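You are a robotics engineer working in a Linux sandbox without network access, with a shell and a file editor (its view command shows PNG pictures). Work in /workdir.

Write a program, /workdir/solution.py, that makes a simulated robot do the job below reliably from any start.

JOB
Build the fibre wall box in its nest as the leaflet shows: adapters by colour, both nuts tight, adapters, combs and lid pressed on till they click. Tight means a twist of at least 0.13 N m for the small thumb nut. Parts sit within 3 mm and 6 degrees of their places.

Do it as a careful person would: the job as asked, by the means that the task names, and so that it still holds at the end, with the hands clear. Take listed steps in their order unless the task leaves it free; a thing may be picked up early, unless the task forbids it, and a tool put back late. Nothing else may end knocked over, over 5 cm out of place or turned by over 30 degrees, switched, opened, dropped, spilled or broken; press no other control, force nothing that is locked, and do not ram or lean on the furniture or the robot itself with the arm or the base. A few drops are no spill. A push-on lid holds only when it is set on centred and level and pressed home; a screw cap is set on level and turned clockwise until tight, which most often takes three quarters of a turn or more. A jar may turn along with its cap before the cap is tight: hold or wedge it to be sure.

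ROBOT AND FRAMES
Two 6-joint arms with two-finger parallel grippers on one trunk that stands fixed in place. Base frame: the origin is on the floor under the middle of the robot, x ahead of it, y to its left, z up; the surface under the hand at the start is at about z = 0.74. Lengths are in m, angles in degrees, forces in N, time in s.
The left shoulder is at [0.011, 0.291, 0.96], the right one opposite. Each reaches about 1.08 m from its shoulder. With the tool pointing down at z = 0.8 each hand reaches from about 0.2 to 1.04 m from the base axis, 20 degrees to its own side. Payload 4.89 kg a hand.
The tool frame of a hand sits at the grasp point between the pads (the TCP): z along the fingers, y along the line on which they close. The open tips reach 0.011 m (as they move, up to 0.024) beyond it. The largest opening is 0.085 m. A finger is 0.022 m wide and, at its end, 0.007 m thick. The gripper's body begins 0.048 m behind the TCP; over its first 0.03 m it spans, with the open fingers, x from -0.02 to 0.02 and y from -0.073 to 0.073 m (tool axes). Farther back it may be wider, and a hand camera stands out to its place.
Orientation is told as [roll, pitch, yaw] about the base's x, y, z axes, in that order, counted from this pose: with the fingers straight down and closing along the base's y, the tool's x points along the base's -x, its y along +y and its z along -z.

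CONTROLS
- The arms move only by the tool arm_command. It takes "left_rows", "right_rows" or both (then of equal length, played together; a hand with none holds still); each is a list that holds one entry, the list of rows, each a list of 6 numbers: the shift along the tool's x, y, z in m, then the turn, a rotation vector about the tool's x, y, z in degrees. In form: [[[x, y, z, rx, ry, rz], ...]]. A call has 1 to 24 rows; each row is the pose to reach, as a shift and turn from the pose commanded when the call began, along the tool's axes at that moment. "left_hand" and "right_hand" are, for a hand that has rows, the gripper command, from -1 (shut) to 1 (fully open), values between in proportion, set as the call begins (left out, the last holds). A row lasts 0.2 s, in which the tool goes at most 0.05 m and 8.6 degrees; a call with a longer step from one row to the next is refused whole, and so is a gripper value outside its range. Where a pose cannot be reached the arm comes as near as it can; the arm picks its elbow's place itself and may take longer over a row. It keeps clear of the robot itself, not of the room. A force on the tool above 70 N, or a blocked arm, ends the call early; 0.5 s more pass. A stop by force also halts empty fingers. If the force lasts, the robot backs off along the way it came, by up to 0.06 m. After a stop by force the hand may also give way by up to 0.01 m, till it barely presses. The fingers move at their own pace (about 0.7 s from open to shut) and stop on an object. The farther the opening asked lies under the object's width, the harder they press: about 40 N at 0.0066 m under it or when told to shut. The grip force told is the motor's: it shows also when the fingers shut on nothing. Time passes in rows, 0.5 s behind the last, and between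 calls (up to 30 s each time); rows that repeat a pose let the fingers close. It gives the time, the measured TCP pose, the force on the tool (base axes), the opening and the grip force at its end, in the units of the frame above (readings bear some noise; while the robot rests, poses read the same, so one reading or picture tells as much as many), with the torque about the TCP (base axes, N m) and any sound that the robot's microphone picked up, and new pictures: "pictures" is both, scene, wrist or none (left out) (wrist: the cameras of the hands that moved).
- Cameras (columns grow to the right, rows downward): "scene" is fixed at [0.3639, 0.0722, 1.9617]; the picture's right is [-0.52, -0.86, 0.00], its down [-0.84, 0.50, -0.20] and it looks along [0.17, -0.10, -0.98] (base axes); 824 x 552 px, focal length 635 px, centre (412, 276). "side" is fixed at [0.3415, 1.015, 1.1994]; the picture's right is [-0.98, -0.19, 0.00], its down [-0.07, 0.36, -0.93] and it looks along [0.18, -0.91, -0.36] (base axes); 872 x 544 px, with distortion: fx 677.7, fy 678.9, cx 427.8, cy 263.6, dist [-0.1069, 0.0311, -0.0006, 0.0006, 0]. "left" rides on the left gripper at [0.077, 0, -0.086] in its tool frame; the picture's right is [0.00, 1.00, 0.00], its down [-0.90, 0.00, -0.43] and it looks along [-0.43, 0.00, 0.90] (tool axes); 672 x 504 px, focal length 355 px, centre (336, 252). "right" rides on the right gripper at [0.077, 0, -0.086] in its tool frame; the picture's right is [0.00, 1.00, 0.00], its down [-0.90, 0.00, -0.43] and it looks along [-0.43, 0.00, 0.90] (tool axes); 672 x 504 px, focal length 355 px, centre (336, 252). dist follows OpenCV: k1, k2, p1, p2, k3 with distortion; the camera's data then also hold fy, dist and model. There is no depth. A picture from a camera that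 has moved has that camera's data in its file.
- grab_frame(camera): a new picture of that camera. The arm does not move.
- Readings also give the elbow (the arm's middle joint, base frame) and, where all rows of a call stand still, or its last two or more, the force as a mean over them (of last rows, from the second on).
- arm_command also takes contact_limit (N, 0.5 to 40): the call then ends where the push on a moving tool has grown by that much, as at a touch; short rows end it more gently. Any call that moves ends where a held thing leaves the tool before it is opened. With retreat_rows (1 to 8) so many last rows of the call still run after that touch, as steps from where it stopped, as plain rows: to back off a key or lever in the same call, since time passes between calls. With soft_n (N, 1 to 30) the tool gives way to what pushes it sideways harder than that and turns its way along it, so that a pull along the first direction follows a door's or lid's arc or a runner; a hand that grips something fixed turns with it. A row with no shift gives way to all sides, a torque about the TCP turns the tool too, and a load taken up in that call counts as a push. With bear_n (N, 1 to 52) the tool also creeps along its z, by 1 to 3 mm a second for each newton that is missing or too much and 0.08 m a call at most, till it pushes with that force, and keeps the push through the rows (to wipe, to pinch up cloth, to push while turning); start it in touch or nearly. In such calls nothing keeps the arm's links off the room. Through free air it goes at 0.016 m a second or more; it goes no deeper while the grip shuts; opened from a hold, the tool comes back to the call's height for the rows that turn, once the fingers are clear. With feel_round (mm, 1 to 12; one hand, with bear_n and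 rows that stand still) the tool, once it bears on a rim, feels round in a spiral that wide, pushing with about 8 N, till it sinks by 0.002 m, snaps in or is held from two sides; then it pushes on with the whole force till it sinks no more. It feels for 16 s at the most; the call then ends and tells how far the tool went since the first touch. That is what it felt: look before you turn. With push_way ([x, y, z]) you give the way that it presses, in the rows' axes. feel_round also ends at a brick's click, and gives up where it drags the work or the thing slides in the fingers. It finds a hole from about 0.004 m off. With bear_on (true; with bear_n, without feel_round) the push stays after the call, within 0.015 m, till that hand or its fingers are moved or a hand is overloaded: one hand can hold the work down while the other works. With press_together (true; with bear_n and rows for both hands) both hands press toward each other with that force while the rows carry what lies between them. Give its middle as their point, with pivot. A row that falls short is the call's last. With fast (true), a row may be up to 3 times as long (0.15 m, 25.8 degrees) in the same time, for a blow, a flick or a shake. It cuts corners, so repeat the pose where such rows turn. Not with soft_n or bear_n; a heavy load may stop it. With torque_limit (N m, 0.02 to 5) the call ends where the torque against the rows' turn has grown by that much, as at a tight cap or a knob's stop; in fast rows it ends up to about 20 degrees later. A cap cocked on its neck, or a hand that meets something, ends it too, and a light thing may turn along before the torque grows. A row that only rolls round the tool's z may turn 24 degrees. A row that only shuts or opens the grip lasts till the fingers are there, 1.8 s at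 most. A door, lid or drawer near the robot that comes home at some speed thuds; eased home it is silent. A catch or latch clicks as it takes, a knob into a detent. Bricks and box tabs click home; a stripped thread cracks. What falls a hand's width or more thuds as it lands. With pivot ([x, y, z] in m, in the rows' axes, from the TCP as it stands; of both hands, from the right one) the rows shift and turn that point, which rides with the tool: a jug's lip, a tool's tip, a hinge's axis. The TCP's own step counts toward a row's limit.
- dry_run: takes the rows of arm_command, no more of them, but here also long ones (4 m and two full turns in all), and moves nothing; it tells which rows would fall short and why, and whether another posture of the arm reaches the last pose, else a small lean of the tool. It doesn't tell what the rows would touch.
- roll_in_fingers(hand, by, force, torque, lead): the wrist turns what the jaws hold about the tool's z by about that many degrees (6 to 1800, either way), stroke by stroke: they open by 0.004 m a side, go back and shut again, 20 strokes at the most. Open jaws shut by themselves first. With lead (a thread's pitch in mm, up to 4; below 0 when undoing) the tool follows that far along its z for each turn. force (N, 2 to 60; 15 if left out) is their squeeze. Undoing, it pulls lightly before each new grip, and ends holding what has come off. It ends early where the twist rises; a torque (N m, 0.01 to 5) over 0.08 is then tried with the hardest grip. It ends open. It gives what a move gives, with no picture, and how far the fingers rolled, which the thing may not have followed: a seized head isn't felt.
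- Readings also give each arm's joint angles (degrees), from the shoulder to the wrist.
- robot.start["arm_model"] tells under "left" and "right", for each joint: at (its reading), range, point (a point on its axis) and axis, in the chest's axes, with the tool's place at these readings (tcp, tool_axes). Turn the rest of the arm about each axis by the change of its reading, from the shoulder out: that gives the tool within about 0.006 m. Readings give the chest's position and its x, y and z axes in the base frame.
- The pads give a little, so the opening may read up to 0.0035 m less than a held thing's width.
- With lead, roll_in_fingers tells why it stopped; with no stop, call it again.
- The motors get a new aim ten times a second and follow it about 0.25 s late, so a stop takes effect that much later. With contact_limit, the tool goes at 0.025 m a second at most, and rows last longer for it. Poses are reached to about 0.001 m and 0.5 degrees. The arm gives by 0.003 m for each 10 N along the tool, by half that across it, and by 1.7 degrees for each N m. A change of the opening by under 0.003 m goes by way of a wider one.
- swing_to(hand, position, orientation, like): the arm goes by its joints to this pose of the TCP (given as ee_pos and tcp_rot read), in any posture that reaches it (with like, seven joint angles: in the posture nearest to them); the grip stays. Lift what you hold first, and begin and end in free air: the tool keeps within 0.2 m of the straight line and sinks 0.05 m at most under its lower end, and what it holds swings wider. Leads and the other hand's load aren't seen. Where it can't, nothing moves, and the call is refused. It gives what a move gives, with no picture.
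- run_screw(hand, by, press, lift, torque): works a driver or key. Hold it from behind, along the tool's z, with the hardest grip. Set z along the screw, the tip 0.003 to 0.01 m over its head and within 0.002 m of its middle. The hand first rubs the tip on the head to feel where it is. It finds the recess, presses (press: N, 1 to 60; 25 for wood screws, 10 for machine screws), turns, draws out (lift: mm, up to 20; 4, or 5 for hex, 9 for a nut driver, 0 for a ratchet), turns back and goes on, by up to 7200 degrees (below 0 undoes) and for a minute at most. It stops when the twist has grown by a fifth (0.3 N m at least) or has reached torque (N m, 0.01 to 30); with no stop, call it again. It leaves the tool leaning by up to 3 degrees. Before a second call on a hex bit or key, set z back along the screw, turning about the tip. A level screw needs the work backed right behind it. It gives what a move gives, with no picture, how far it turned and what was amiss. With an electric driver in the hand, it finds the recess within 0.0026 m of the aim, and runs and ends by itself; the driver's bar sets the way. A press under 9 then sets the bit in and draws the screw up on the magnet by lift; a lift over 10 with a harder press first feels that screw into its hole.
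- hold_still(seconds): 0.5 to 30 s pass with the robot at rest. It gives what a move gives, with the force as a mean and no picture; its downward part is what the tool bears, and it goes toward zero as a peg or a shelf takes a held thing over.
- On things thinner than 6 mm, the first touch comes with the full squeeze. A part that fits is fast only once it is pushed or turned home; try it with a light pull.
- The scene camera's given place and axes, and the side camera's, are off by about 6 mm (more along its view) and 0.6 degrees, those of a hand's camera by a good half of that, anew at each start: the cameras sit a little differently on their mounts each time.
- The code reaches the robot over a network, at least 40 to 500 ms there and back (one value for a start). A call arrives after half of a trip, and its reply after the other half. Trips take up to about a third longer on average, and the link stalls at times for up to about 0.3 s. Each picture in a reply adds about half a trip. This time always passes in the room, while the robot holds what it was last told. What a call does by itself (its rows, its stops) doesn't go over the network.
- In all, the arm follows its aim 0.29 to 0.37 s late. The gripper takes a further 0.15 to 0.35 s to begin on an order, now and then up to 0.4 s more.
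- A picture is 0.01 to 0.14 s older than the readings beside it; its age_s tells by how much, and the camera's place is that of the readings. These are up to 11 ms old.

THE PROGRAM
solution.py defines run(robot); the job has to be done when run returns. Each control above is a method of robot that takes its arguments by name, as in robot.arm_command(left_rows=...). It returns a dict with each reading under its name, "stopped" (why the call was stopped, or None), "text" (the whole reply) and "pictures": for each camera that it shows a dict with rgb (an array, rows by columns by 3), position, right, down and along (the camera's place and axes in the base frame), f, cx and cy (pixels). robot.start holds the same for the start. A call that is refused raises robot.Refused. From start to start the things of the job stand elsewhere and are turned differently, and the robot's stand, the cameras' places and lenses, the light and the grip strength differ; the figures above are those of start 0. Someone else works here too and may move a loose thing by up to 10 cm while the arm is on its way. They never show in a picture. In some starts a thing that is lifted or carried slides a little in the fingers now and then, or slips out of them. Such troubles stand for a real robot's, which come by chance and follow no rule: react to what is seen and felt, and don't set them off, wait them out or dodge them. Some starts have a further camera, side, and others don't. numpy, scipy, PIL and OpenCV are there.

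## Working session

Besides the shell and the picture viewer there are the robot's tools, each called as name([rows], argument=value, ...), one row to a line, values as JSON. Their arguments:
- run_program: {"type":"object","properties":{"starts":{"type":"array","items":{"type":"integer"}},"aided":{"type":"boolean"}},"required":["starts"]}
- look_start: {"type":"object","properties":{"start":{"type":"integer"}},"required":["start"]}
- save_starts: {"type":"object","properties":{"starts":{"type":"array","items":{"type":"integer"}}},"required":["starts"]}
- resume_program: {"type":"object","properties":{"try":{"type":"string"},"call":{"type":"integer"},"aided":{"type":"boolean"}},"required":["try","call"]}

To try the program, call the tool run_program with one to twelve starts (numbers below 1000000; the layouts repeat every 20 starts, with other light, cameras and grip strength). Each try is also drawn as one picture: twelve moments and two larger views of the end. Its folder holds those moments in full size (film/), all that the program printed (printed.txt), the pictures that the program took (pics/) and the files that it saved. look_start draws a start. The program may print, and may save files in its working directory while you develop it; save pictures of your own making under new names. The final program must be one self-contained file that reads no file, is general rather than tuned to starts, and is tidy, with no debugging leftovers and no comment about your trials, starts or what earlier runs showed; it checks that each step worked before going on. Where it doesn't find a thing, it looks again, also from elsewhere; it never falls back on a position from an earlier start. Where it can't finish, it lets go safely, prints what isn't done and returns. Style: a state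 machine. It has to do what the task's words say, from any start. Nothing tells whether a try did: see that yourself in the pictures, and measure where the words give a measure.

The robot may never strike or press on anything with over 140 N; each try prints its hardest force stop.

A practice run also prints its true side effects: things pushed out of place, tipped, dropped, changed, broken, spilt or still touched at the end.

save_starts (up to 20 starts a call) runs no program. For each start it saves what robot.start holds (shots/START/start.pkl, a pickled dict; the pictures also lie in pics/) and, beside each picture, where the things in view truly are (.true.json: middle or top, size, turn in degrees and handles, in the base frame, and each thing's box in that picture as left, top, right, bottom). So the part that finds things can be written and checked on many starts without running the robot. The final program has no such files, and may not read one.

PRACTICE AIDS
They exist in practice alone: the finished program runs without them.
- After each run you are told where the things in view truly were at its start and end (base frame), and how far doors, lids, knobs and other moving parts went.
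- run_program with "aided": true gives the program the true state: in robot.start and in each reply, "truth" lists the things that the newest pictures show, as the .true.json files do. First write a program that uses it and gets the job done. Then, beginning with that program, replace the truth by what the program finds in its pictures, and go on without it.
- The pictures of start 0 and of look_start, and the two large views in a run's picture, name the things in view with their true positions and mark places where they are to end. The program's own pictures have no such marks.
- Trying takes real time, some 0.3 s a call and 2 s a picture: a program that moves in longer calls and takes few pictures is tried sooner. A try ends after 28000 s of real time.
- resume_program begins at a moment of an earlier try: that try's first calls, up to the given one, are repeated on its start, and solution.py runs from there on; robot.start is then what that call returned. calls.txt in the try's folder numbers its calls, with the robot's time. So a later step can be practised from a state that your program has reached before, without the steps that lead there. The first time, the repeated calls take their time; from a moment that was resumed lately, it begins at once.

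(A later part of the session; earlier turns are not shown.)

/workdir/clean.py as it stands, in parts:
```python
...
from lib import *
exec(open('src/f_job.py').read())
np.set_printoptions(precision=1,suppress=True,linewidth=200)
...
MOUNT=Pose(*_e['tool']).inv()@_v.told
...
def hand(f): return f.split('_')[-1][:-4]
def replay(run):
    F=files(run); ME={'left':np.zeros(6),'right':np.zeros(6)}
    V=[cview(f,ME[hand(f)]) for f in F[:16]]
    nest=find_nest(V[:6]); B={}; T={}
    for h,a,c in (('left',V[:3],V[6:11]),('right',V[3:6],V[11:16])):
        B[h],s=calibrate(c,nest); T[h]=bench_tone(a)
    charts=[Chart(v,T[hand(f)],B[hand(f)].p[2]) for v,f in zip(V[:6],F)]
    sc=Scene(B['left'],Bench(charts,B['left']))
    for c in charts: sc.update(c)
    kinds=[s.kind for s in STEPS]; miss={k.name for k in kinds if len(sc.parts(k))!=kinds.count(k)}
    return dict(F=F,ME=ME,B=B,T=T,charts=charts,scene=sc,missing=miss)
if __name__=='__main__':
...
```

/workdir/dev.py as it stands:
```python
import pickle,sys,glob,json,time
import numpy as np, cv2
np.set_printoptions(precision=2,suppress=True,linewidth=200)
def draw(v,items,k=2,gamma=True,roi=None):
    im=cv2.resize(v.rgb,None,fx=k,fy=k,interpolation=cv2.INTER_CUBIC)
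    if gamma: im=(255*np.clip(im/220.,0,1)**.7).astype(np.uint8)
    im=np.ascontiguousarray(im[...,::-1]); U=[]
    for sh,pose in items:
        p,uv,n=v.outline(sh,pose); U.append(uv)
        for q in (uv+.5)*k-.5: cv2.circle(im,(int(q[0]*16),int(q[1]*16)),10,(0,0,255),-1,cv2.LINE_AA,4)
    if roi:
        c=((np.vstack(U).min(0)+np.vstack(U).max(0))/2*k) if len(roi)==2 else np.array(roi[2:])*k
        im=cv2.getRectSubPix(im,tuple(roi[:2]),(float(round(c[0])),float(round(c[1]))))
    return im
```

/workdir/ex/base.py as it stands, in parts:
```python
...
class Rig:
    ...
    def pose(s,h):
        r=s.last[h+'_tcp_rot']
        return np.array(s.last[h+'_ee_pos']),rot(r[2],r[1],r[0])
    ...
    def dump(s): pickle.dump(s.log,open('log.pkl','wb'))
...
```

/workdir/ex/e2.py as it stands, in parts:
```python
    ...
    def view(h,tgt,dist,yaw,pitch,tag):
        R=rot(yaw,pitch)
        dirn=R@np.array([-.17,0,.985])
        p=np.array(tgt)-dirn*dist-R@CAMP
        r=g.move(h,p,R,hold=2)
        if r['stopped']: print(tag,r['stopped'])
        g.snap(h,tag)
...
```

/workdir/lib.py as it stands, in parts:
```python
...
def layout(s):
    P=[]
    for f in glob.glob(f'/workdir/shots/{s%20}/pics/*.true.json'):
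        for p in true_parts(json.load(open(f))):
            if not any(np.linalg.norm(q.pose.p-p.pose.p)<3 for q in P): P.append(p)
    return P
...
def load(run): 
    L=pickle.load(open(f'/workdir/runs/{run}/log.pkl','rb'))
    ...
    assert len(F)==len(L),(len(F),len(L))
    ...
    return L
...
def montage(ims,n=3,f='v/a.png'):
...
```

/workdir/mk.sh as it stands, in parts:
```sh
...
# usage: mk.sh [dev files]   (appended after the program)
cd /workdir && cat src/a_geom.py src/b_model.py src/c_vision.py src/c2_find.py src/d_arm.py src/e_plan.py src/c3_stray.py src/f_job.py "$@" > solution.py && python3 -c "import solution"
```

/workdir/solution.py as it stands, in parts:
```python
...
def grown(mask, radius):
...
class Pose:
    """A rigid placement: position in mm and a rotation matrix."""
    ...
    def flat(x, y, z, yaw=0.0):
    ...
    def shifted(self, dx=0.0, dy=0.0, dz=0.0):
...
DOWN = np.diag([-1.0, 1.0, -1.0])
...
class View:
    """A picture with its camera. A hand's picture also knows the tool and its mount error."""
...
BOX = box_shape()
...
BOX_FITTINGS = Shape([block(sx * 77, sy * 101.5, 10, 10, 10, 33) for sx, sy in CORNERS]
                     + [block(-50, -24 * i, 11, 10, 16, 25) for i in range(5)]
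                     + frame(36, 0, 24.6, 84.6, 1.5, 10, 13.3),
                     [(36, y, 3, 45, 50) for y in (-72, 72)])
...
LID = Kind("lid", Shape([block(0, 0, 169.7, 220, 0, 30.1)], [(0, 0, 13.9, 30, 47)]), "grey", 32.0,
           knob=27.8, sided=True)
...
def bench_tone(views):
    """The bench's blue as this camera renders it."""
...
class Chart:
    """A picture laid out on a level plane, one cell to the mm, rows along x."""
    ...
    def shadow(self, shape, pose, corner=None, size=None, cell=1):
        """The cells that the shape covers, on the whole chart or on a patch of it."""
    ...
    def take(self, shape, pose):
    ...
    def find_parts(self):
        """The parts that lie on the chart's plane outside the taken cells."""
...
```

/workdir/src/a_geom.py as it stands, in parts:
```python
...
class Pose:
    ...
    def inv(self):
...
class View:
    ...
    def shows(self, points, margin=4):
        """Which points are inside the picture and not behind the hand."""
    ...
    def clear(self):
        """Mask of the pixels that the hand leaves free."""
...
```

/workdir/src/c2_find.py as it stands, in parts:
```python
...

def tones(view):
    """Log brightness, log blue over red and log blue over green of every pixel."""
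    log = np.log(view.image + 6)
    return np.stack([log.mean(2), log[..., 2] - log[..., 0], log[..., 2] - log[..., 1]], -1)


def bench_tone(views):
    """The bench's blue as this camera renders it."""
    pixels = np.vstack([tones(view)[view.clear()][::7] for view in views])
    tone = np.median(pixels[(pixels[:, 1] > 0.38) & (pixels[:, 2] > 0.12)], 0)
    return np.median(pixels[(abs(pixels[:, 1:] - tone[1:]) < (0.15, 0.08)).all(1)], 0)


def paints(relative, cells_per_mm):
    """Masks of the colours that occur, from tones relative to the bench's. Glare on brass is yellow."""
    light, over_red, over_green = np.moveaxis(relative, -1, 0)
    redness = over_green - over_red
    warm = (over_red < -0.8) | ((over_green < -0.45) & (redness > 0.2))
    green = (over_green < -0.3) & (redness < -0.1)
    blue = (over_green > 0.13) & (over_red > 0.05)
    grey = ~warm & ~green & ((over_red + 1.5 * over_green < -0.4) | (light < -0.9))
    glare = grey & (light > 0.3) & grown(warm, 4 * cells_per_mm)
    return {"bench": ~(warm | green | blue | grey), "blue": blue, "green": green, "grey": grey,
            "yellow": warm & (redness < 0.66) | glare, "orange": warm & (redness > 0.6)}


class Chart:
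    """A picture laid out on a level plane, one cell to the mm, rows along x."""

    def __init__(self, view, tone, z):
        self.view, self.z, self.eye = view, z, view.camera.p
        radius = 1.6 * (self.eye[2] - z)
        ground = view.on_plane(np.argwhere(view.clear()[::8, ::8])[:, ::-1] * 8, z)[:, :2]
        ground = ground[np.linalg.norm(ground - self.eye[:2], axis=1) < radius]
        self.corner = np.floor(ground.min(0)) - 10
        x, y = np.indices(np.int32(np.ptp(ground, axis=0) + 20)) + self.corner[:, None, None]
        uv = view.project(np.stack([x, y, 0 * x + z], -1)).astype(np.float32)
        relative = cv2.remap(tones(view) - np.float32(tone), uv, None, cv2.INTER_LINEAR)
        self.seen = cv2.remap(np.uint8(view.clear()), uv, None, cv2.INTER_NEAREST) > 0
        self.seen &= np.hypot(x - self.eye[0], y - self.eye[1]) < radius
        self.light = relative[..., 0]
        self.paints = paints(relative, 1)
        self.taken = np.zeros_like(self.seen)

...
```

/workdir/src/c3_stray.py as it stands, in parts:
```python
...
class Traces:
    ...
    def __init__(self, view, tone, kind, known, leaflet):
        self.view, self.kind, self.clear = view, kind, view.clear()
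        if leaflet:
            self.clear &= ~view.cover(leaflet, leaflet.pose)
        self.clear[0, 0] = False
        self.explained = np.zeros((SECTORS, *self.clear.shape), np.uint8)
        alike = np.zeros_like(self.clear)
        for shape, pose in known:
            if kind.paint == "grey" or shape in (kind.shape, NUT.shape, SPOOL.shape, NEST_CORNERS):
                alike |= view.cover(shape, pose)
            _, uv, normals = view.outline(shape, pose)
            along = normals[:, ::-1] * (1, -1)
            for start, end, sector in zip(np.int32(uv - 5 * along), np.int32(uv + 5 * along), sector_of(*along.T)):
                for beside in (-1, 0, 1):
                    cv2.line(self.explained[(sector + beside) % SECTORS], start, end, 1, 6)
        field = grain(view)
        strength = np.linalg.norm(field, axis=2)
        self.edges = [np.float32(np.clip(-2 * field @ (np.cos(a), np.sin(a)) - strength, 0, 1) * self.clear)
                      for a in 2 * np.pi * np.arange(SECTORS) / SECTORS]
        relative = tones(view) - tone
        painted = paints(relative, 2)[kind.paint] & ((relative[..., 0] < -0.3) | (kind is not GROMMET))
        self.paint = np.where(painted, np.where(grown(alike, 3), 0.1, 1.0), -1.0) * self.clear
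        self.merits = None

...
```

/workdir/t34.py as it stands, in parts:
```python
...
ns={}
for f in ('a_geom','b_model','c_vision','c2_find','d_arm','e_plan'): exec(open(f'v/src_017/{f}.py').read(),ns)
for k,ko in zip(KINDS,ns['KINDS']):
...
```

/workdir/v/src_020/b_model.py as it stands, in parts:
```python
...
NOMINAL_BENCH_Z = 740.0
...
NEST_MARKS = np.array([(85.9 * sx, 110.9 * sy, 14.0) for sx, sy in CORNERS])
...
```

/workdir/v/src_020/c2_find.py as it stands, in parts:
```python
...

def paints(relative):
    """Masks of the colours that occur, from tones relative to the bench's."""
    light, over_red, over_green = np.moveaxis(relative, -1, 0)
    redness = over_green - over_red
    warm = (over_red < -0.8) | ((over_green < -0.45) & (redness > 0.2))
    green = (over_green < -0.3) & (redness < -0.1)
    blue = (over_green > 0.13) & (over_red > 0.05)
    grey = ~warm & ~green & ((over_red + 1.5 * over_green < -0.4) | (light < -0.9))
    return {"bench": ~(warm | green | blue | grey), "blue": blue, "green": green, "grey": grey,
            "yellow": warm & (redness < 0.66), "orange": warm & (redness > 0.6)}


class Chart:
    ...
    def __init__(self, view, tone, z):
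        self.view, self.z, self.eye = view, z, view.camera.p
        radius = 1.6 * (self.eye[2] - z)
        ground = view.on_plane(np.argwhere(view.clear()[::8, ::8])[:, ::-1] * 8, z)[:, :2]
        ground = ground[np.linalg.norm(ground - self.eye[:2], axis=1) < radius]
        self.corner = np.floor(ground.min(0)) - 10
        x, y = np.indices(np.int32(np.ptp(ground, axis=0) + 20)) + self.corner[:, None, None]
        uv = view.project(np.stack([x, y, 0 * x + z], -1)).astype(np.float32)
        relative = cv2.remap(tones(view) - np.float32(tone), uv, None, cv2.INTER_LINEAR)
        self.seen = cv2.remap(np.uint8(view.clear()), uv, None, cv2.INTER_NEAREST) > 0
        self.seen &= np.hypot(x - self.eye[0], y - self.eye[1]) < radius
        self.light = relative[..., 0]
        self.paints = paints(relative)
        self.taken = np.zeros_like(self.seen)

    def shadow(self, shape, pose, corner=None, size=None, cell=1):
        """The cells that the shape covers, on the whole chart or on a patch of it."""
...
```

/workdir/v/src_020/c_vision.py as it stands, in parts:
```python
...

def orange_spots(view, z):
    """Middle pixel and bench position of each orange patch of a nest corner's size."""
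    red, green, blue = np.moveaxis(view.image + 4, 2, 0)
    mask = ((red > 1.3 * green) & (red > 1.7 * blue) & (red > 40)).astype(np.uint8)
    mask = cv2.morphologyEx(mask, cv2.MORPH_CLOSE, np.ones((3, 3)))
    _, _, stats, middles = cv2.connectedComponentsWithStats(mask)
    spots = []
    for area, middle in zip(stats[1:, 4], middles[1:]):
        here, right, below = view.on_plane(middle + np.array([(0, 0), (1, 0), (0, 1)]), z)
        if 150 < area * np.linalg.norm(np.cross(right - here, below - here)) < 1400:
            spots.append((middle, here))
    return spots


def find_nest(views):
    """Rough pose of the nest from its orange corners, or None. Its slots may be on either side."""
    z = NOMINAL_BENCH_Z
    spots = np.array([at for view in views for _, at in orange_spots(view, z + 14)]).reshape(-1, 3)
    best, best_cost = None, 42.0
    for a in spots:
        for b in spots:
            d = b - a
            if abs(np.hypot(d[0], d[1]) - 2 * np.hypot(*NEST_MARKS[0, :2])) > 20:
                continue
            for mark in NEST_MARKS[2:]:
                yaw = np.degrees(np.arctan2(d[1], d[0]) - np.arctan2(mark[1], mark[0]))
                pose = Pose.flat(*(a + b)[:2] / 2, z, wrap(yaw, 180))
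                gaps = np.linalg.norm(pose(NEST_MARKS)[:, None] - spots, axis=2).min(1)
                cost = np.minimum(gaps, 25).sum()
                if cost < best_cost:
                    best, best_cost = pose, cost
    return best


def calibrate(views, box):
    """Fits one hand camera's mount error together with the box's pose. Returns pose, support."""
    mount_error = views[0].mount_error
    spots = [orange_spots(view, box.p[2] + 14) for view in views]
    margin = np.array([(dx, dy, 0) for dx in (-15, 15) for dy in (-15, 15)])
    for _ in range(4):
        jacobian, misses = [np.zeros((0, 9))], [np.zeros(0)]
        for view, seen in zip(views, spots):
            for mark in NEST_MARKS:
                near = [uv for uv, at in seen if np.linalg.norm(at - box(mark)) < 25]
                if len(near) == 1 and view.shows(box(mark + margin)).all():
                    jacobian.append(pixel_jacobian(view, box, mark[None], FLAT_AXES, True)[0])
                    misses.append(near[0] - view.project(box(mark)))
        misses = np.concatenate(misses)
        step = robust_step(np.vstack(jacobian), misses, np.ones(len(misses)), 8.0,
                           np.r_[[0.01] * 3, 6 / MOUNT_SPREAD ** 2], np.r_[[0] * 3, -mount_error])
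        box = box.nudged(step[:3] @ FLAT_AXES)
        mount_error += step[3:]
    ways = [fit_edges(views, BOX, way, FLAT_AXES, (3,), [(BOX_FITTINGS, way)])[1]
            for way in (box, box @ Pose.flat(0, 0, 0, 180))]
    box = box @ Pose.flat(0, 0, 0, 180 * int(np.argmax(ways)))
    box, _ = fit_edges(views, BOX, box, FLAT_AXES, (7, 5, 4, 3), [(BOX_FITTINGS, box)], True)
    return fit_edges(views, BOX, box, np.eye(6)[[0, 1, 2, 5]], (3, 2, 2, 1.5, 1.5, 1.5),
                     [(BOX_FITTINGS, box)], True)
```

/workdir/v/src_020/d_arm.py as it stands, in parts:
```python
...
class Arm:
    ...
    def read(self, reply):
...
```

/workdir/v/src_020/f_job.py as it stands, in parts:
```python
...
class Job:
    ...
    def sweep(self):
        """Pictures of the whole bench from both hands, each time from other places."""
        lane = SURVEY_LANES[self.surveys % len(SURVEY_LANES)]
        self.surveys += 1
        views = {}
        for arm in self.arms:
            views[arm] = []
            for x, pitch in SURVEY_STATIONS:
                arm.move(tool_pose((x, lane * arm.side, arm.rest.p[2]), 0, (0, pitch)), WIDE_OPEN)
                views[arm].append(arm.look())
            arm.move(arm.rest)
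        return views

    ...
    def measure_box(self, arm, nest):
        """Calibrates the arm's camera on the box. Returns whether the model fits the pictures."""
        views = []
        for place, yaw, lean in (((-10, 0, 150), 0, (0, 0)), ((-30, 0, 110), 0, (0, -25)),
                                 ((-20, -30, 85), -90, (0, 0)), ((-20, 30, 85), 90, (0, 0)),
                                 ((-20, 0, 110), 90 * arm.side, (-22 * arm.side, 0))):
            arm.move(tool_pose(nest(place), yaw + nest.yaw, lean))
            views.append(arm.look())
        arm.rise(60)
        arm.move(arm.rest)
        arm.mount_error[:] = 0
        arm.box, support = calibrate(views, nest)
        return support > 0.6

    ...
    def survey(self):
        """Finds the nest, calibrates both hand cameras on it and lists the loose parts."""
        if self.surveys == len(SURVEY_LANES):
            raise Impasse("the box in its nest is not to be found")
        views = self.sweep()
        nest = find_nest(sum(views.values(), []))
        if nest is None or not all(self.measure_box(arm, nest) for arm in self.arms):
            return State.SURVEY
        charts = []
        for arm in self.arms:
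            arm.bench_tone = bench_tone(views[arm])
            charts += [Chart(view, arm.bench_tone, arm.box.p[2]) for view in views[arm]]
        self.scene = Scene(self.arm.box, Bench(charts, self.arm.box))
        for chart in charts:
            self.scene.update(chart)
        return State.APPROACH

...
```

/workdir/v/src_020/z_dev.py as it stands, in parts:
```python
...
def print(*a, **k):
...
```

save_starts(starts=[1060,1061,1062,1063,1064,1065,1066,1067,1068,1069,1070,1071,1072,1073,1074,1075,1076,1077,1078,1079])

```text
shots/1060: start.pkl, pics/000_scene.true.json, pics/000_right.true.json, pics/000_left.true.json, pics/000_side.true.json
shots/1061: start.pkl, pics/000_scene.true.json, pics/000_right.true.json, pics/000_left.true.json, pics/000_side.true.json
shots/1062: start.pkl, pics/000_scene.true.json, pics/000_right.true.json, pics/000_left.true.json, pics/000_side.true.json
shots/1063: start.pkl, pics/000_scene.true.json, pics/000_right.true.json, pics/000_left.true.json, pics/000_side.true.json
shots/1064: start.pkl, pics/000_scene.true.json, pics/000_right.true.json, pics/000_left.true.json, pics/000_side.true.json
shots/1065: start.pkl, pics/000_scene.true.json, pics/000_right.true.json, pics/000_left.true.json, pics/000_side.true.json
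shots/1066: start.pkl, pics/000_scene.true.json, pics/000_right.true.json, pics/000_left.true.json, pics/000_side.true.json
shots/1067: start.pkl, pics/000_scene.true.json, pics/000_right.true.json, pics/000_left.true.json, pics/000_side.true.json
shots/1068: start.pkl, pics/000_scene.true.json, pics/000_right.true.json, pics/000_left.true.json, pics/000_side.true.json
shots/1069: start.pkl, pics/000_scene.true.json, pics/000_right.true.json, pics/000_left.true.json, pics/000_side.true.json
shots/1070: start.pkl, pics/000_scene.true.json, pics/000_right.true.json, pics/000_left.true.json, pics/000_side.true.json
shots/1071: start.pkl, pics/000_scene.true.json, pics/000_right.true.json, pics/000_left.true.json, pics/000_side.true.json
shots/1072: start.pkl, pics/000_scene.true.json, pics/000_right.true.json, pics/000_left.true.json, pics/000_side.true.json
shots/1073: start.pkl, pics/000_scene.true.json, pics/000_right.true.json, pics/000_left.true.json, pics/000_side.true.json
shots/1074: start.pkl, pics/000_scene.true.json, pics/000_right.true.json, pics/000_left.true.json, pics/000_side.true.json
shots/1075: start.pkl, pics/000_scene.true.json, pics/000_right.true.json, pics/000_left.true.json, pics/000_side.true.json
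shots/1076: start.pkl, pics/000_scene.true.json, pics/000_right.true.json, pics/000_left.true.json, pics/000_side.true.json
shots/1077: start.pkl, pics/000_scene.true.json, pics/000_right.true.json, pics/000_left.true.json, pics/000_side.true.json
shots/1078: start.pkl, pics/000_scene.true.json, pics/000_right.true.json, pics/000_left.true.json, pics/000_side.true.json
shots/1079: start.pkl, pics/000_scene.true.json, pics/000_right.true.json, pics/000_left.true.json, pics/000_side.true.json
```

save_starts(starts=[1080,1081,1082,1083,1084,1085,1086,1087,1088,1089,1090,1091,1092,1093,1094,1095,1096,1097,1098,1099])

```text
shots/1080: start.pkl, pics/000_scene.true.json, pics/000_right.true.json, pics/000_left.true.json, pics/000_side.true.json
shots/1081: start.pkl, pics/000_scene.true.json, pics/000_right.true.json, pics/000_left.true.json, pics/000_side.true.json
shots/1082: start.pkl, pics/000_scene.true.json, pics/000_right.true.json, pics/000_left.true.json, pics/000_side.true.json
shots/1083: start.pkl, pics/000_scene.true.json, pics/000_right.true.json, pics/000_left.true.json, pics/000_side.true.json
shots/1084: start.pkl, pics/000_scene.true.json, pics/000_right.true.json, pics/000_left.true.json, pics/000_side.true.json
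shots/1085: start.pkl, pics/000_scene.true.json, pics/000_right.true.json, pics/000_left.true.json, pics/000_side.true.json
shots/1086: start.pkl, pics/000_scene.true.json, pics/000_right.true.json, pics/000_left.true.json, pics/000_side.true.json
shots/1087: start.pkl, pics/000_scene.true.json, pics/000_right.true.json, pics/000_left.true.json, pics/000_side.true.json
shots/1088: start.pkl, pics/000_scene.true.json, pics/000_right.true.json, pics/000_left.true.json, pics/000_side.true.json
shots/1089: start.pkl, pics/000_scene.true.json, pics/000_right.true.json, pics/000_left.true.json, pics/000_side.true.json
shots/1090: start.pkl, pics/000_scene.true.json, pics/000_right.true.json, pics/000_left.true.json, pics/000_side.true.json
shots/1091: start.pkl, pics/000_scene.true.json, pics/000_right.true.json, pics/000_left.true.json, pics/000_side.true.json
shots/1092: start.pkl, pics/000_scene.true.json, pics/000_right.true.json, pics/000_left.true.json, pics/000_side.true.json
shots/1093: start.pkl, pics/000_scene.true.json, pics/000_right.true.json, pics/000_left.true.json, pics/000_side.true.json
shots/1094: start.pkl, pics/000_scene.true.json, pics/000_right.true.json, pics/000_left.true.json, pics/000_side.true.json
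shots/1095: start.pkl, pics/000_scene.true.json, pics/000_right.true.json, pics/000_left.true.json, pics/000_side.true.json
shots/1096: start.pkl, pics/000_scene.true.json, pics/000_right.true.json, pics/000_left.true.json, pics/000_side.true.json
shots/1097: start.pkl, pics/000_scene.true.json, pics/000_right.true.json, pics/000_left.true.json, pics/000_side.true.json
shots/1098: start.pkl, pics/000_scene.true.json, pics/000_right.true.json, pics/000_left.true.json, pics/000_side.true.json
shots/1099: start.pkl, pics/000_scene.true.json, pics/000_right.true.json, pics/000_left.true.json, pics/000_side.true.json
```

```bash
cd /workdir; ls shots | wc -l; grep -n "glare" src/*.py; cmp solution.py v/sol_020.py && echo "solution.py = v/sol_020.py"
cat > t38.py <<'E'
# detector recall / false finds on the start pictures of both hands
from lib import *
from collections import Counter
np.set_printoptions(precision=1,suppress=True,linewidth=200)
BOXES={}
def box_of(s):
    return {0:(647,44.6),1:(697,-5),2:(797,46),3:(747,46),4:(747,-5),5:(797,-5),6:(747,45),7:(747,-5),8:(697,-4),9:(797,-5),10:(747,45),11:(747,-55)}.get(s%20) or tuple(pickle.load(open('v/scenes.pkl','rb'))[s%20]['box'][0][:2])
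def start_views(s):
    st=pickle.load(open(f'shots/{s}/start.pkl','rb'))
    for h in ('left','right'):
        tool=Pose(np.array(st[h+'_ee_pos'])*1000,Rotation.from_euler('xyz',st[h+'_tcp_rot'],degrees=True).as_matrix()@DOWN)
        yield h,View(st['pictures'][h],np.zeros(6),85.,tool)
if __name__=='__main__':
  C=Counter(); M=Counter(); out=[]
  for s in range(int(sys.argv[1]),int(sys.argv[2])):
    truth=layout(s); box=Pose.flat(*box_of(s),740)
    for h,v in start_views(s):
        try: c=Chart(v,bench_tone([v]),740)
        except Exception as e: print(s,h,'ERR',e); continue
        for sh in (BOX,BOX_FITTINGS):
            for d in ((-6,-6),(6,6),(6,-6),(-6,6)): c.take(sh,box.shifted(*d))
        found=c.find_parts()
        for p in truth:
            sh=grown(c.shadow(p.kind.shape,p.pose),14)
            if not sh.any() or not c.seen[sh].all() or sh[[0,-1]].any() or sh[:,[0,-1]].any(): continue
            C[p.kind.name]+=1
            if not any(f.kind is p.kind and np.linalg.norm(f.pose.p-p.pose.p)<16 for f in found):
                M[p.kind.name]+=1; print(s,h,'MISS',p.kind.name,p.pose.p,[f.kind.name for f in found if np.linalg.norm(f.pose.p-p.pose.p)<30],flush=True); out.append((s,h,p.kind.name,p.pose.p))
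        for f in found:
            if f.kind is not LID and f.pose.p[0]>380 and not any(f.kind is p.kind and np.linalg.norm(f.pose.p-p.pose.p)<16 for p in truth):
                print(s,h,'FALSE',f.kind.name,f.pose.p,[p.kind.name for p in truth if np.linalg.norm(f.pose.p-p.pose.p)<60],flush=True)
  print({k:f'{M[k]}/{C[k]}' for k in C}); pickle.dump(out,open(f'v/miss{sys.argv[1]}.pkl','wb'))
E
(timeout 560 python3 t38.py 1000 1050 > v/o1.txt 2>&1 & timeout 560 python3 t38.py 1050 1100 > v/o2.txt 2>&1; wait); cat v/o1.txt v/o2.txt | cut -c1-330 | head -90
```

```text
148
src/c2_find.py:26:    glare = grey & (light > 0.3) & grown(warm, 4 * cells_per_mm)
src/c2_find.py:28:            "yellow": warm & (redness < 0.66) | glare, "orange": warm & (redness > 0.6)}
solution.py = v/sol_020.py
1007 right MISS green adapter [ 704. -144.  740.] []
1013 left FALSE clamp bar [885. 461. 740.] []
1018 left MISS clamp bar [697. 452. 740.] ['clamp bar']
1018 left FALSE clamp bar [703. 468. 740.] ['clamp bar']
1029 left MISS clamp bar [ 616. -111.  740.] ['clamp bar']
1029 left MISS blue adapter [ 810. -207.  740.] ['blue adapter']
1029 left MISS green adapter [ 802. -148.  740.] ['green adapter']
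1029 left FALSE clamp bar [ 617. -127.  740.] ['clamp bar']
1029 left FALSE blue adapter [ 818. -225.  740.] ['spool', 'blue adapter']
1029 left FALSE green adapter [ 809. -164.  740.] ['blue adapter', 'green adapter']
1029 right MISS clamp bar [ 616. -111.  740.] ['clamp bar']
1029 right FALSE clamp bar [ 629. -100.  740.] ['clamp bar']
1029 right FALSE blue adapter [ 827. -203.  740.] ['blue adapter']
1030 right MISS blue adapter [724. -98. 740.] []
1031 right MISS grommet [ 944. -303.  740.] []
1032 right MISS green adapter [725. -97. 740.] []
1037 right MISS grommet [ 669. -102.  740.] []
1044 left MISS grommet [ 768. -335.  740.] ['grommet']
1044 left MISS green adapter [ 780. -246.  740.] ['green adapter']
1044 left FALSE cassette [ 853. -305.  740.] ['cassette']
1044 left FALSE grommet [ 769. -351.  740.] ['grommet']
1044 left FALSE green adapter [ 784. -263.  740.] ['green adapter']
1047 right MISS green adapter [ 704. -144.  740.] []
{'blue adapter': '2/124', 'green adapter': '5/118', 'thumb nut': '0/85', 'grommet': '3/106', 'spool': '0/99', 'splitter': '0/38', 'cassette': '0/17', 'comb': '0/110', 'clamp bar': '3/42', 'cassette cover': '0/14'}
1052 left MISS green adapter [725. -97. 740.] []
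1068 right FALSE clamp bar [ 931. -180.  740.] []
1071 right MISS spool [ 650. -206.  740.] []
1072 right MISS green adapter [725. -97. 740.] []
1087 left MISS green adapter [ 704. -144.  740.] []
1087 right MISS green adapter [ 704. -144.  740.] []
1089 right MISS green adapter [ 802. -148.  740.] []
1099 right MISS grommet [ 701. -335.  740.] []
1099 right MISS spool [ 550. -170.  740.] []
1099 right MISS splitter [ 833. -392.  740.] []
1099 right MISS blue adapter [ 764. -231.  740.] []
1099 right MISS green adapter [ 645. -404.  740.] []
1099 right MISS comb [ 548. -236.  740.] []
1099 right MISS comb [ 592. -291.  740.] []
{'grommet': '1/106', 'clamp bar': '0/37', 'cassette cover': '0/15', 'green adapter': '6/119', 'thumb nut': '0/85', 'comb': '2/117', 'spool': '2/97', 'splitter': '1/43', 'cassette': '0/26', 'blue adapter': '1/125'}
```

```bash
cd /workdir; cat > t39.py <<'E'
from t38 import *
COL=dict(bench=(120,60,20),blue=(255,0,0),green=(0,200,0),grey=(180,180,180),yellow=(0,255,255),orange=(0,100,255))
ims=[]
for s,hh in eval(sys.argv[1]):
    v=dict(start_views(s))[hh]; t=bench_tone([v]); print(s,hh,np.round(t,2).tolist())
    P=paints(tones(v)-t,1); m=np.zeros_like(v.rgb)
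    for k,col in COL.items(): m[P[k]]=col
    a=v.rgb[...,::-1].copy(); cv2.putText(a,f'{s} {hh}',(5,20),0,0.7,(0,255,255),2)
    ims+=[cv2.resize(a,(480,360),interpolation=cv2.INTER_AREA),cv2.resize(m,(480,360),interpolation=cv2.INTER_AREA)]
montage(ims,4)
E
python3 t39.py "[(1099,'right'),(1099,'left'),(1013,'left'),(1068,'right'),(1031,'right'),(1037,'right'),(1071,'right'),(1087,'right')]"
```

```text
1099 right [4.360000133514404, 1.1299999952316284, 0.5799999833106995]
1099 left [4.650000095367432, 0.5299999713897705, 0.23000000417232513]
1013 left [4.730000019073486, 0.5199999809265137, 0.25]
1068 right [4.639999866485596, 0.5199999809265137, 0.2199999988079071]
1031 right [4.570000171661377, 0.46000000834465027, 0.1899999976158142]
1037 right [4.579999923706055, 0.6000000238418579, 0.2199999988079071]
1071 right [4.599999904632568, 0.5199999809265137, 0.25]
1087 right [4.710000038146973, 0.5600000023841858, 0.25]
```

View /workdir/v/a.png

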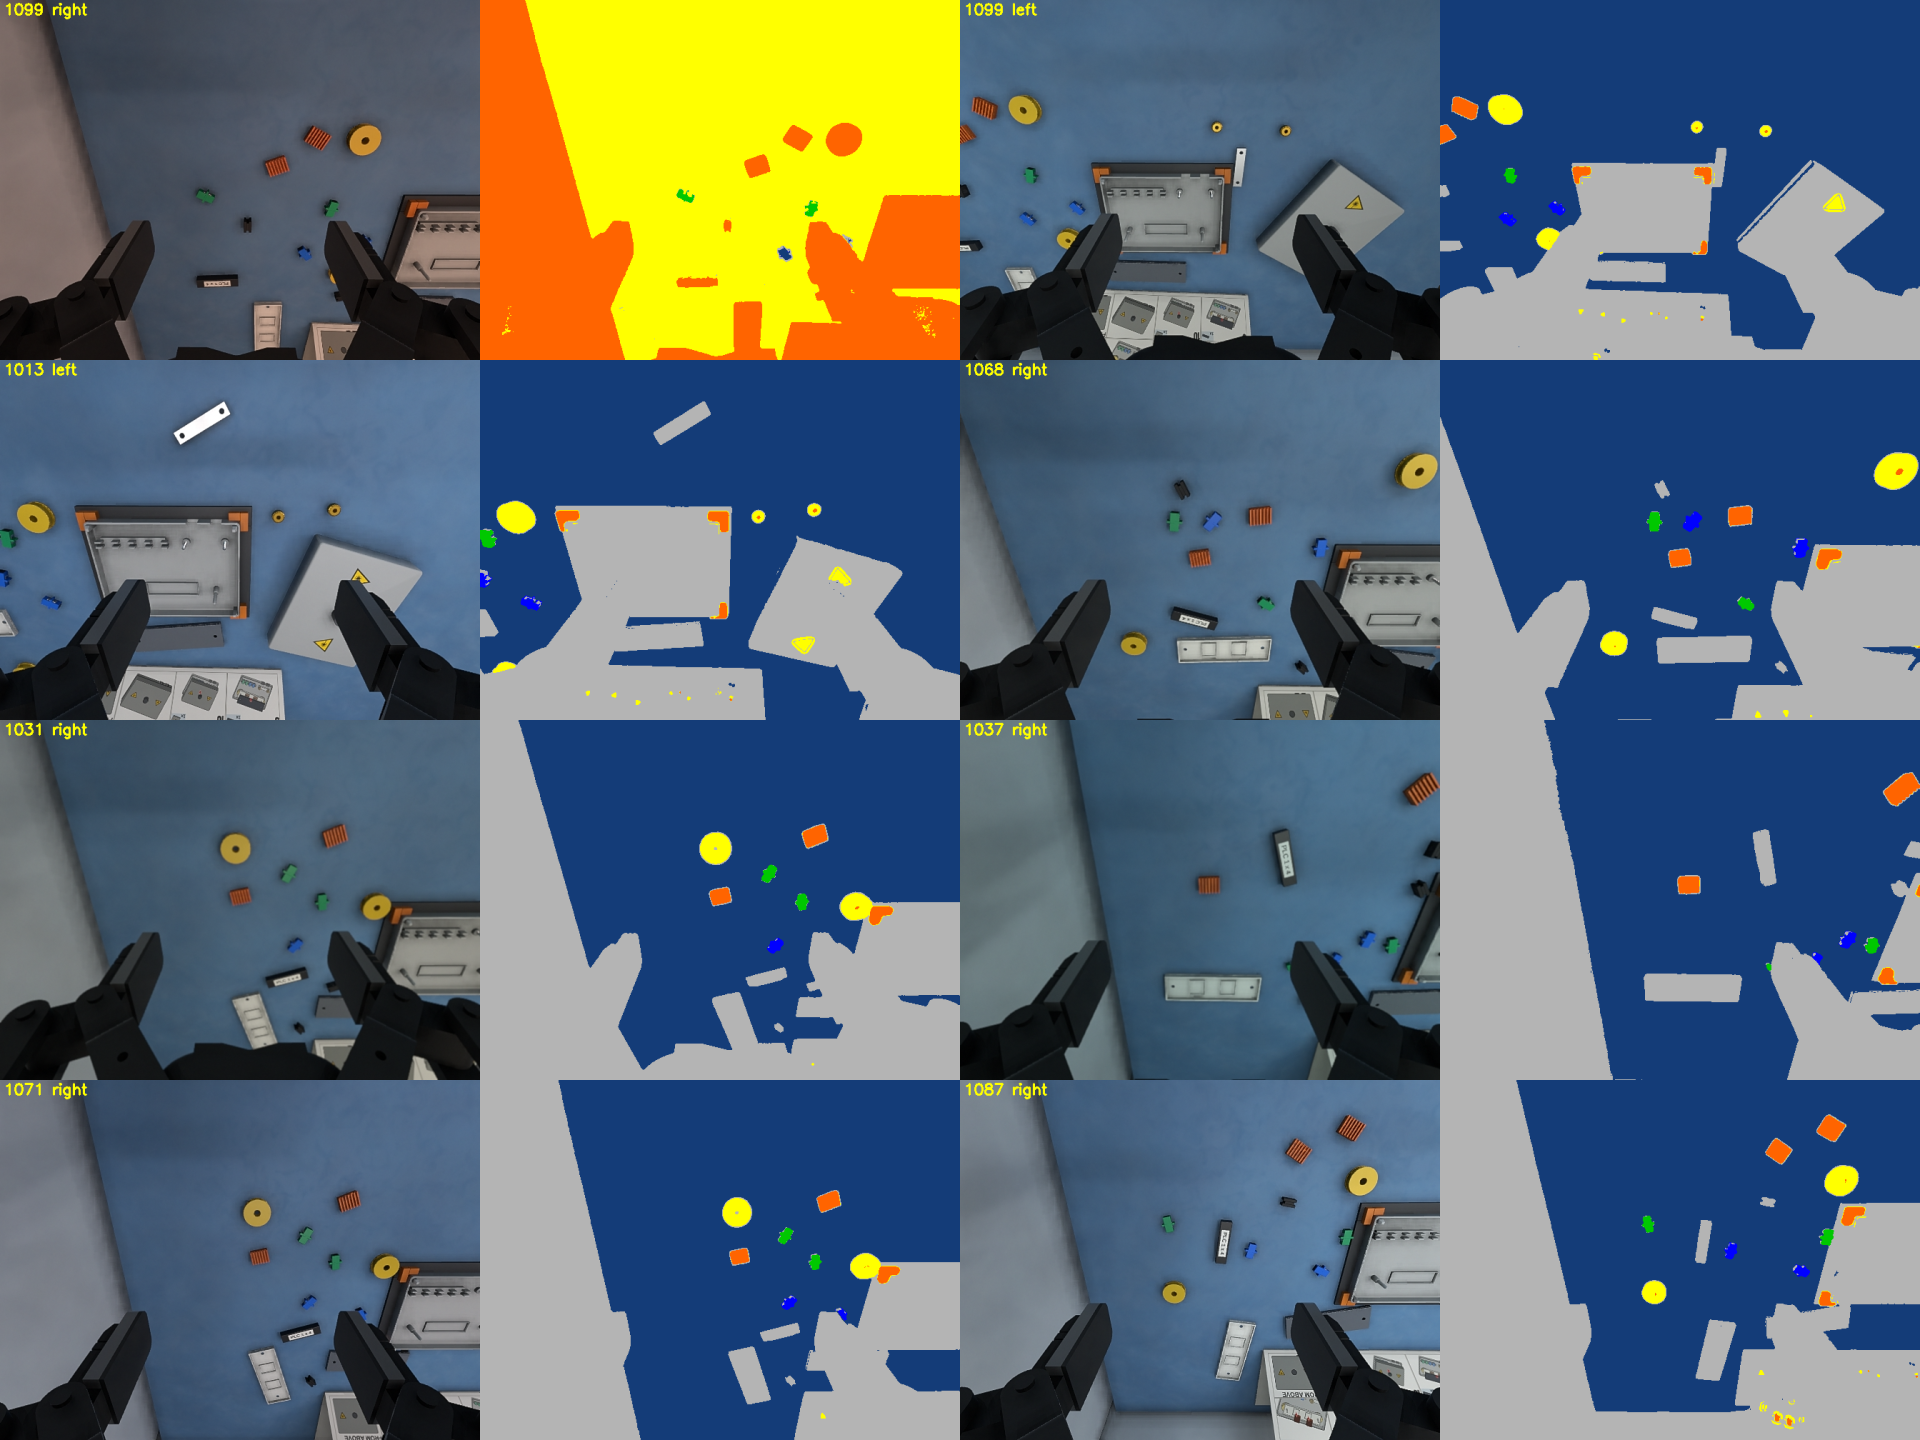

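```bash
cd /workdir
cat > t40.py <<'E'
from t38 import *
def new_tone(views):
    pixels = np.vstack([tones(view)[view.clear()][::7] for view in views])
    tone = np.median(pixels[pixels[:, 1] > np.percentile(pixels[:, 1], 70)], 0)
    return np.median(pixels[(abs(pixels[:, 1:] - tone[1:]) < (0.15, 0.08)).all(1)], 0)
R=[]
for s in sorted(int(d.split('/')[1]) for d in glob.glob('shots/*')):
    box=Pose.flat(*box_of(s),740)
    for h,v in start_views(s):
        a,b=bench_tone([v]),new_tone([v])
        sp=[at for _,at in orange_spots(v,754)]; m=np.array([(dx,dy,0) for dx in(-25,25) for dy in(-25,25)])
        vis=[k for k in NEST_MARKS if v.shows(box(k+m)).all()]; miss=[k for k in vis if not any(np.linalg.norm(at-box(k))<30 for at in sp)]
        R.append((s,*b,len(vis),len(miss),len(sp)))
        if abs(a-b)[1:].max()>0.02 or miss: print(s,h,np.round(a,2).tolist(),np.round(b,2).tolist(),'corners',len(vis),'missed',len(miss))
R=np.array(R); np.set_printoptions(precision=2)
for i,n in ((1,'light'),(2,'b/r'),(3,'b/g')): print(n,np.percentile(R[:,i],[0,1,5,50,95,99,100]))
print('r/g',np.percentile(R[:,3]-R[:,2],[0,1,5,50,95,99,100]),R[:,4].sum(),R[:,5].sum())
E
python3 t40.py
```

```text
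8 right [4.510000228881836, 0.6200000047683716, 0.30000001192092896] [4.510000228881836, 0.6200000047683716, 0.30000001192092896] corners 2 missed 1
123 right [4.619999885559082, 0.6100000143051147, 0.27000001072883606] [4.619999885559082, 0.6100000143051147, 0.27000001072883606] corners 2 missed 1
1007 left [4.71999979019165, 0.6499999761581421, 0.2800000011920929] [4.71999979019165, 0.6499999761581421, 0.2800000011920929] corners 3 missed 1
1022 left [4.940000057220459, 0.5899999737739563, 0.23999999463558197] [4.949999809265137, 0.5899999737739563, 0.23999999463558197] corners 3 missed 1
1066 right [4.699999809265137, 0.5699999928474426, 0.25999999046325684] [4.699999809265137, 0.5699999928474426, 0.25999999046325684] corners 2 missed 1
1096 right [4.75, 0.550000011920929, 0.25] [4.75, 0.550000011920929, 0.25] corners 2 missed 1
1099 right [4.360000133514404, 1.1299999952316284, 0.5799999833106995] [4.510000228881836, 0.23999999463558197, 0.14000000059604645] corners 1 missed 0
light [4.36 4.41 4.51 4.72 4.96 5.02 5.13]
b/r [0.24 0.43 0.47 0.57 0.67 0.7  0.73]
b/g [0.14 0.18 0.2  0.25 0.3  0.32 0.34]
r/g [-0.41 -0.4  -0.37 -0.32 -0.26 -0.24 -0.1 ] 592.0 6.0
```

```bash
cd /workdir; python3 - <<'E'
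s=open('src/c2_find.py').read()
old='''    """The bench's blue as this camera renders it."""
    pixels = np.vstack([tones(view)[view.clear()][::7] for view in views])
    tone = np.median(pixels[(pixels[:, 1] > 0.38) & (pixels[:, 2] > 0.12)], 0)
'''
new='''    """The bench's tone as this camera renders it: that of the bluest large area."""
    pixels = np.vstack([tones(view)[view.clear()][::7] for view in views])
    tone = np.median(pixels[pixels[:, 1] > np.percentile(pixels[:, 1], 70)], 0)
'''
assert old in s; open('src/c2_find.py','w').write(s.replace(old,new))
E
cat > t41.py <<'E'
# survey replay under altered colour cast / exposure / blur
import clean; from clean import *
ALT={'plain':((1,1,1),0),'red':((1.3,1,.88),0),'blue':((.78,1,1.15),0),'green':((.88,1.12,.88),0),'magenta':((1.12,.9,1.12),0),'dark':((.5,.5,.5),0),'bright':((1.45,1.45,1.45),0),'blur':((1,1,1),1.3)}
for run in sys.argv[1:]:
  ref=None
  for name,(g,b) in ALT.items():
    def cview(f,me,opening=85.):
        rgb=np.float32(cv2.imread(f)[...,::-1])*g
        if b: rgb=cv2.GaussianBlur(rgb,(0,0),b)
        pic=dict(json.load(open(f[:-4]+'.json')),rgb=np.uint8(np.clip(rgb,0,255))); return View(pic,me,opening,View(pic).told@MOUNT.inv())
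    clean.cview=cview
    try: r=replay(run)
    except Exception as e: print(run,name,'ERR',repr(e)[:80],flush=True); continue
    ref=ref or r; d=max(np.linalg.norm(r['B'][h].p-ref['B'][h].p) for h in r['B']); sc=r['scene']
    if r['missing'] or d>0.3 or abs(sc.bench.wall_y-ref['scene'].bench.wall_y)>5 or not sc.bench.leaflet or name=='plain': print(run,name,r['missing'],len(sc.loose),'box d %.2f'%d,'wall',sc.bench.wall_y,bool(sc.bench.leaflet),flush=True)
E
(timeout 570 python3 t41.py 021_start30{0,2,4,6,8} > v/o1.txt 2>&1 & timeout 570 python3 t41.py 021_start30{1,3,5,7,9} > v/o2.txt 2>&1; wait); cat v/o1.txt v/o2.txt
```

```text
021_start300 plain set() 17 box d 0.00 wall -576.0 True
021_start300 blue set() 17 box d 2.19 wall -580.0 True
021_start300 green set() 17 box d 2.19 wall -580.0 True
021_start302 plain set() 17 box d 0.00 wall -576.0 True
021_start302 blue set() 17 box d 9.16 wall -580.0 True
021_start302 green set() 17 box d 4.38 wall -576.0 True
021_start304 plain set() 17 box d 0.00 wall -628.0 True
021_start304 blue set() 17 box d 2.33 wall -628.0 True
021_start306 plain set() 17 box d 0.00 wall -576.0 True
021_start306 blue set() 17 box d 7.04 wall -576.0 True
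021_start306 green set() 17 box d 5.26 wall -576.0 True
021_start308 plain set() 17 box d 0.00 wall -628.0 True
021_start308 blue {'blue adapter', 'green adapter'} 15 box d 222.79 wall -660.0 True
021_start308 green set() 17 box d 2.03 wall -624.0 True
021_start301 plain set() 17 box d 0.00 wall -628.0 True
021_start303 plain set() 17 box d 0.00 wall -576.0 True
021_start303 blue set() 17 box d 4.45 wall -580.0 True
021_start303 bright {'thumb nut'} 16 box d 0.01 wall -576.0 True
021_start303 blur {'thumb nut'} 16 box d 0.13 wall -576.0 True
021_start305 plain set() 17 box d 0.00 wall -628.0 True
021_start305 blue set() 17 box d 3.04 wall -628.0 True
021_start305 bright {'thumb nut'} 16 box d 0.03 wall -628.0 True
021_start307 plain set() 17 box d 0.00 wall -628.0 True
021_start307 green set() 17 box d 4.45 wall -620.0 True
021_start309 plain set() 17 box d 0.00 wall -628.0 True
021_start309 blue set() 17 box d 1.96 wall -628.0 True
021_start309 green set() 17 box d 1.95 wall -628.0 True
021_start309 bright set() 17 box d 5.59 wall -632.0 True
```

```bash
cd /workdir; python3 - <<'E'
f=open('src/c2_find.py').read(); v=open('src/c_vision.py').read(); j=open('src/f_job.py').read(); h=open('src/c3_stray.py').read()
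def rep(s,a,b):
    assert s.count(a)==1,(a,s.count(a)); return s.replace(a,b)
# colour helpers move up into the seeing section
colour=f[f.index('def tones(view):'):f.index('class Chart:')]
f=f.replace(colour,'')
colour=rep(colour,'def paints(relative, cells_per_mm):','def paints(relative):')
colour=rep(colour," Glare on brass is yellow.","")
colour=rep(colour,"    glare = grey & (light > 0.3) & grown(warm, 4 * cells_per_mm)\n","")
colour=rep(colour,"warm & (redness < 0.66) | glare,","warm & (redness < 0.66),")
f=rep(f,"        self.paints = paints(relative, 1)\n",
'''        self.paints = paints(relative)
        glare_on_brass = (self.light > 0.2) & grown(self.paints["yellow"], 4)
        self.paints["yellow"] |= self.paints["grey"] & glare_on_brass
''')
h=rep(h,"paints(relative, 2)","paints(relative)")
v=rep(v,'def orange_spots(view, z):',colour+'def orange_spots(view, tone, z):')
v=rep(v,'''    red, green, blue = np.moveaxis(view.image + 4, 2, 0)
    mask = ((red > 1.3 * green) & (red > 1.7 * blue) & (red > 40)).astype(np.uint8)
''','''    mask = np.uint8(paints(tones(view) - tone)["orange"] & view.clear())
''')
v=rep(v,'''def find_nest(views):
    """Rough pose of the nest from its orange corners, or None. Its slots may be on either side."""
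    z = NOMINAL_BENCH_Z
    spots = np.array([at for view in views for _, at in orange_spots(view, z + 14)]).reshape(-1, 3)
''','''def find_nest(views, tone):
    """Rough pose of the nest from its orange corners, or None. Its slots may be on either side.

    views and tone hold each camera's pictures and bench tone.
    """
    z = NOMINAL_BENCH_Z
    spots = np.array([at for camera in views for view in views[camera]
                      for _, at in orange_spots(view, tone[camera], z + 14)]).reshape(-1, 3)
''')
v=rep(v,'def calibrate(views, box):','def calibrate(views, tone, box):')
v=rep(v,'orange_spots(view, box.p[2] + 14)','orange_spots(view, tone, box.p[2] + 14)')
j=rep(j,'calibrate(views, nest)','calibrate(views, arm.bench_tone, nest)')
j=rep(j,'''        nest = find_nest(sum(views.values(), []))
''','''        for arm in self.arms:
            arm.bench_tone = bench_tone(views[arm])
        nest = find_nest(views, {arm: arm.bench_tone for arm in self.arms})
''')
j=rep(j,'''        charts = []
        for arm in self.arms:
            arm.bench_tone = bench_tone(views[arm])
            charts += [Chart(view, arm.bench_tone, arm.box.p[2]) for view in views[arm]]
''','''        charts = [Chart(view, arm.bench_tone, arm.box.p[2]) for arm in self.arms for view in views[arm]]
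''')
for n,s in (('c2_find',f),('c_vision',v),('f_job',j),('c3_stray',h)): open(f'src/{n}.py','w').write(s)
c=open('clean.py').read()
c=rep(c,"nest=find_nest(V[:6]); B={}; T={}","B={}; S={}; VV={'left':V[:3],'right':V[3:6]}; T={h:bench_tone(VV[h]) for h in VV}; nest=find_nest(VV,T)")
c=rep(c,"B[h],s=calibrate(c,nest); T[h]=bench_tone(a)","B[h],S[h]=calibrate(c,T[h],nest)")
c=rep(c,"dict(F=F,","dict(S=S,nest=nest,F=F,")
open('clean.py','w').write(c)
t=open('t41.py').read().replace("'wall',sc","'s %.2f'%min(r['S'].values()),'wall',sc"); open('t41.py','w').write(t)
E
(timeout 570 python3 t41.py 021_start30{0,2,4,6,8} > v/o1.txt 2>&1 & timeout 570 python3 t41.py 021_start30{1,3,5,7,9} > v/o2.txt 2>&1; wait); cat v/o1.txt v/o2.txt
```

```text
021_start300 plain set() 17 box d 0.00 s 0.91 wall -576.0 True
021_start302 plain set() 17 box d 0.00 s 0.88 wall -576.0 True
021_start304 plain set() 17 box d 0.00 s 0.90 wall -628.0 True
021_start304 bright set() 17 box d 5.85 s 0.34 wall -628.0 True
021_start306 plain set() 17 box d 0.00 s 0.92 wall -576.0 True
021_start308 plain set() 17 box d 0.00 s 0.89 wall -628.0 True
021_start301 plain set() 17 box d 0.00 s 0.85 wall -628.0 True
021_start303 plain set() 17 box d 0.00 s 0.92 wall -576.0 True
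021_start303 bright set() 17 box d 2.81 s 0.56 wall -580.0 True
021_start303 blur {'thumb nut'} 16 box d 0.13 s 0.82 wall -576.0 True
021_start305 plain set() 17 box d 0.00 s 0.90 wall -628.0 True
021_start307 plain set() 17 box d 0.00 s 0.88 wall -628.0 True
021_start309 plain set() 17 box d 0.00 s 0.89 wall -628.0 True
021_start309 bright set() 17 box d 3.45 s 0.35 wall -624.0 True
```

```bash
cd /workdir; cat > t42.py <<'E'
import clean; from clean import *
COL=dict(bench=(120,60,20),blue=(255,0,0),green=(0,200,0),grey=(180,180,180),yellow=(0,255,255),orange=(0,100,255))
run=sys.argv[1]; g=float(sys.argv[2])
def cview(f,me,opening=85.):
    rgb=np.float32(cv2.imread(f)[...,::-1])*g
    pic=dict(json.load(open(f[:-4]+'.json')),rgb=np.uint8(np.clip(rgb,0,255))); return View(pic,me,opening,View(pic).told@MOUNT.inv())
clean.cview=cview; r=replay(run); print(r['S'],r['T'],r['ME'],r['nest'].p,r['nest'].yaw); h=min(r['S'],key=r['S'].get); ims=[]
for f in r['F'][6:16]:
    if hand(f)!=h: continue
    v=cview(f,np.zeros(6)); P=paints(tones(v)-r['T'][h]); m=np.zeros_like(v.rgb)
    for k,col in COL.items(): m[P[k]]=col
    for uv,at in orange_spots(v,r['T'][h],754): cv2.circle(m,np.int32(uv),6,(255,255,255),2)
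    ims.append(np.vstack([cv2.resize(x,(384,288),interpolation=cv2.INTER_AREA) for x in (v.rgb[...,::-1],m)]))
montage(ims,5)
E
python3 t42.py 021_start304 1.45
```

```text
{'left': 0.9091930770959766, 'right': 0.3427428840272877} {'left': array([5.3, 0.6, 0.3], dtype=float32), 'right': array([5.2, 0.6, 0.3], dtype=float32)} {'left': array([-3.9, -0.3, -4.1,  0. ,  0.1, -0.2]), 'right': array([-4.2, 10.3, -5.3,  1.2,  0.8,  0.1])} [747.1 -10.2 740. ] 1.00339786438451
```

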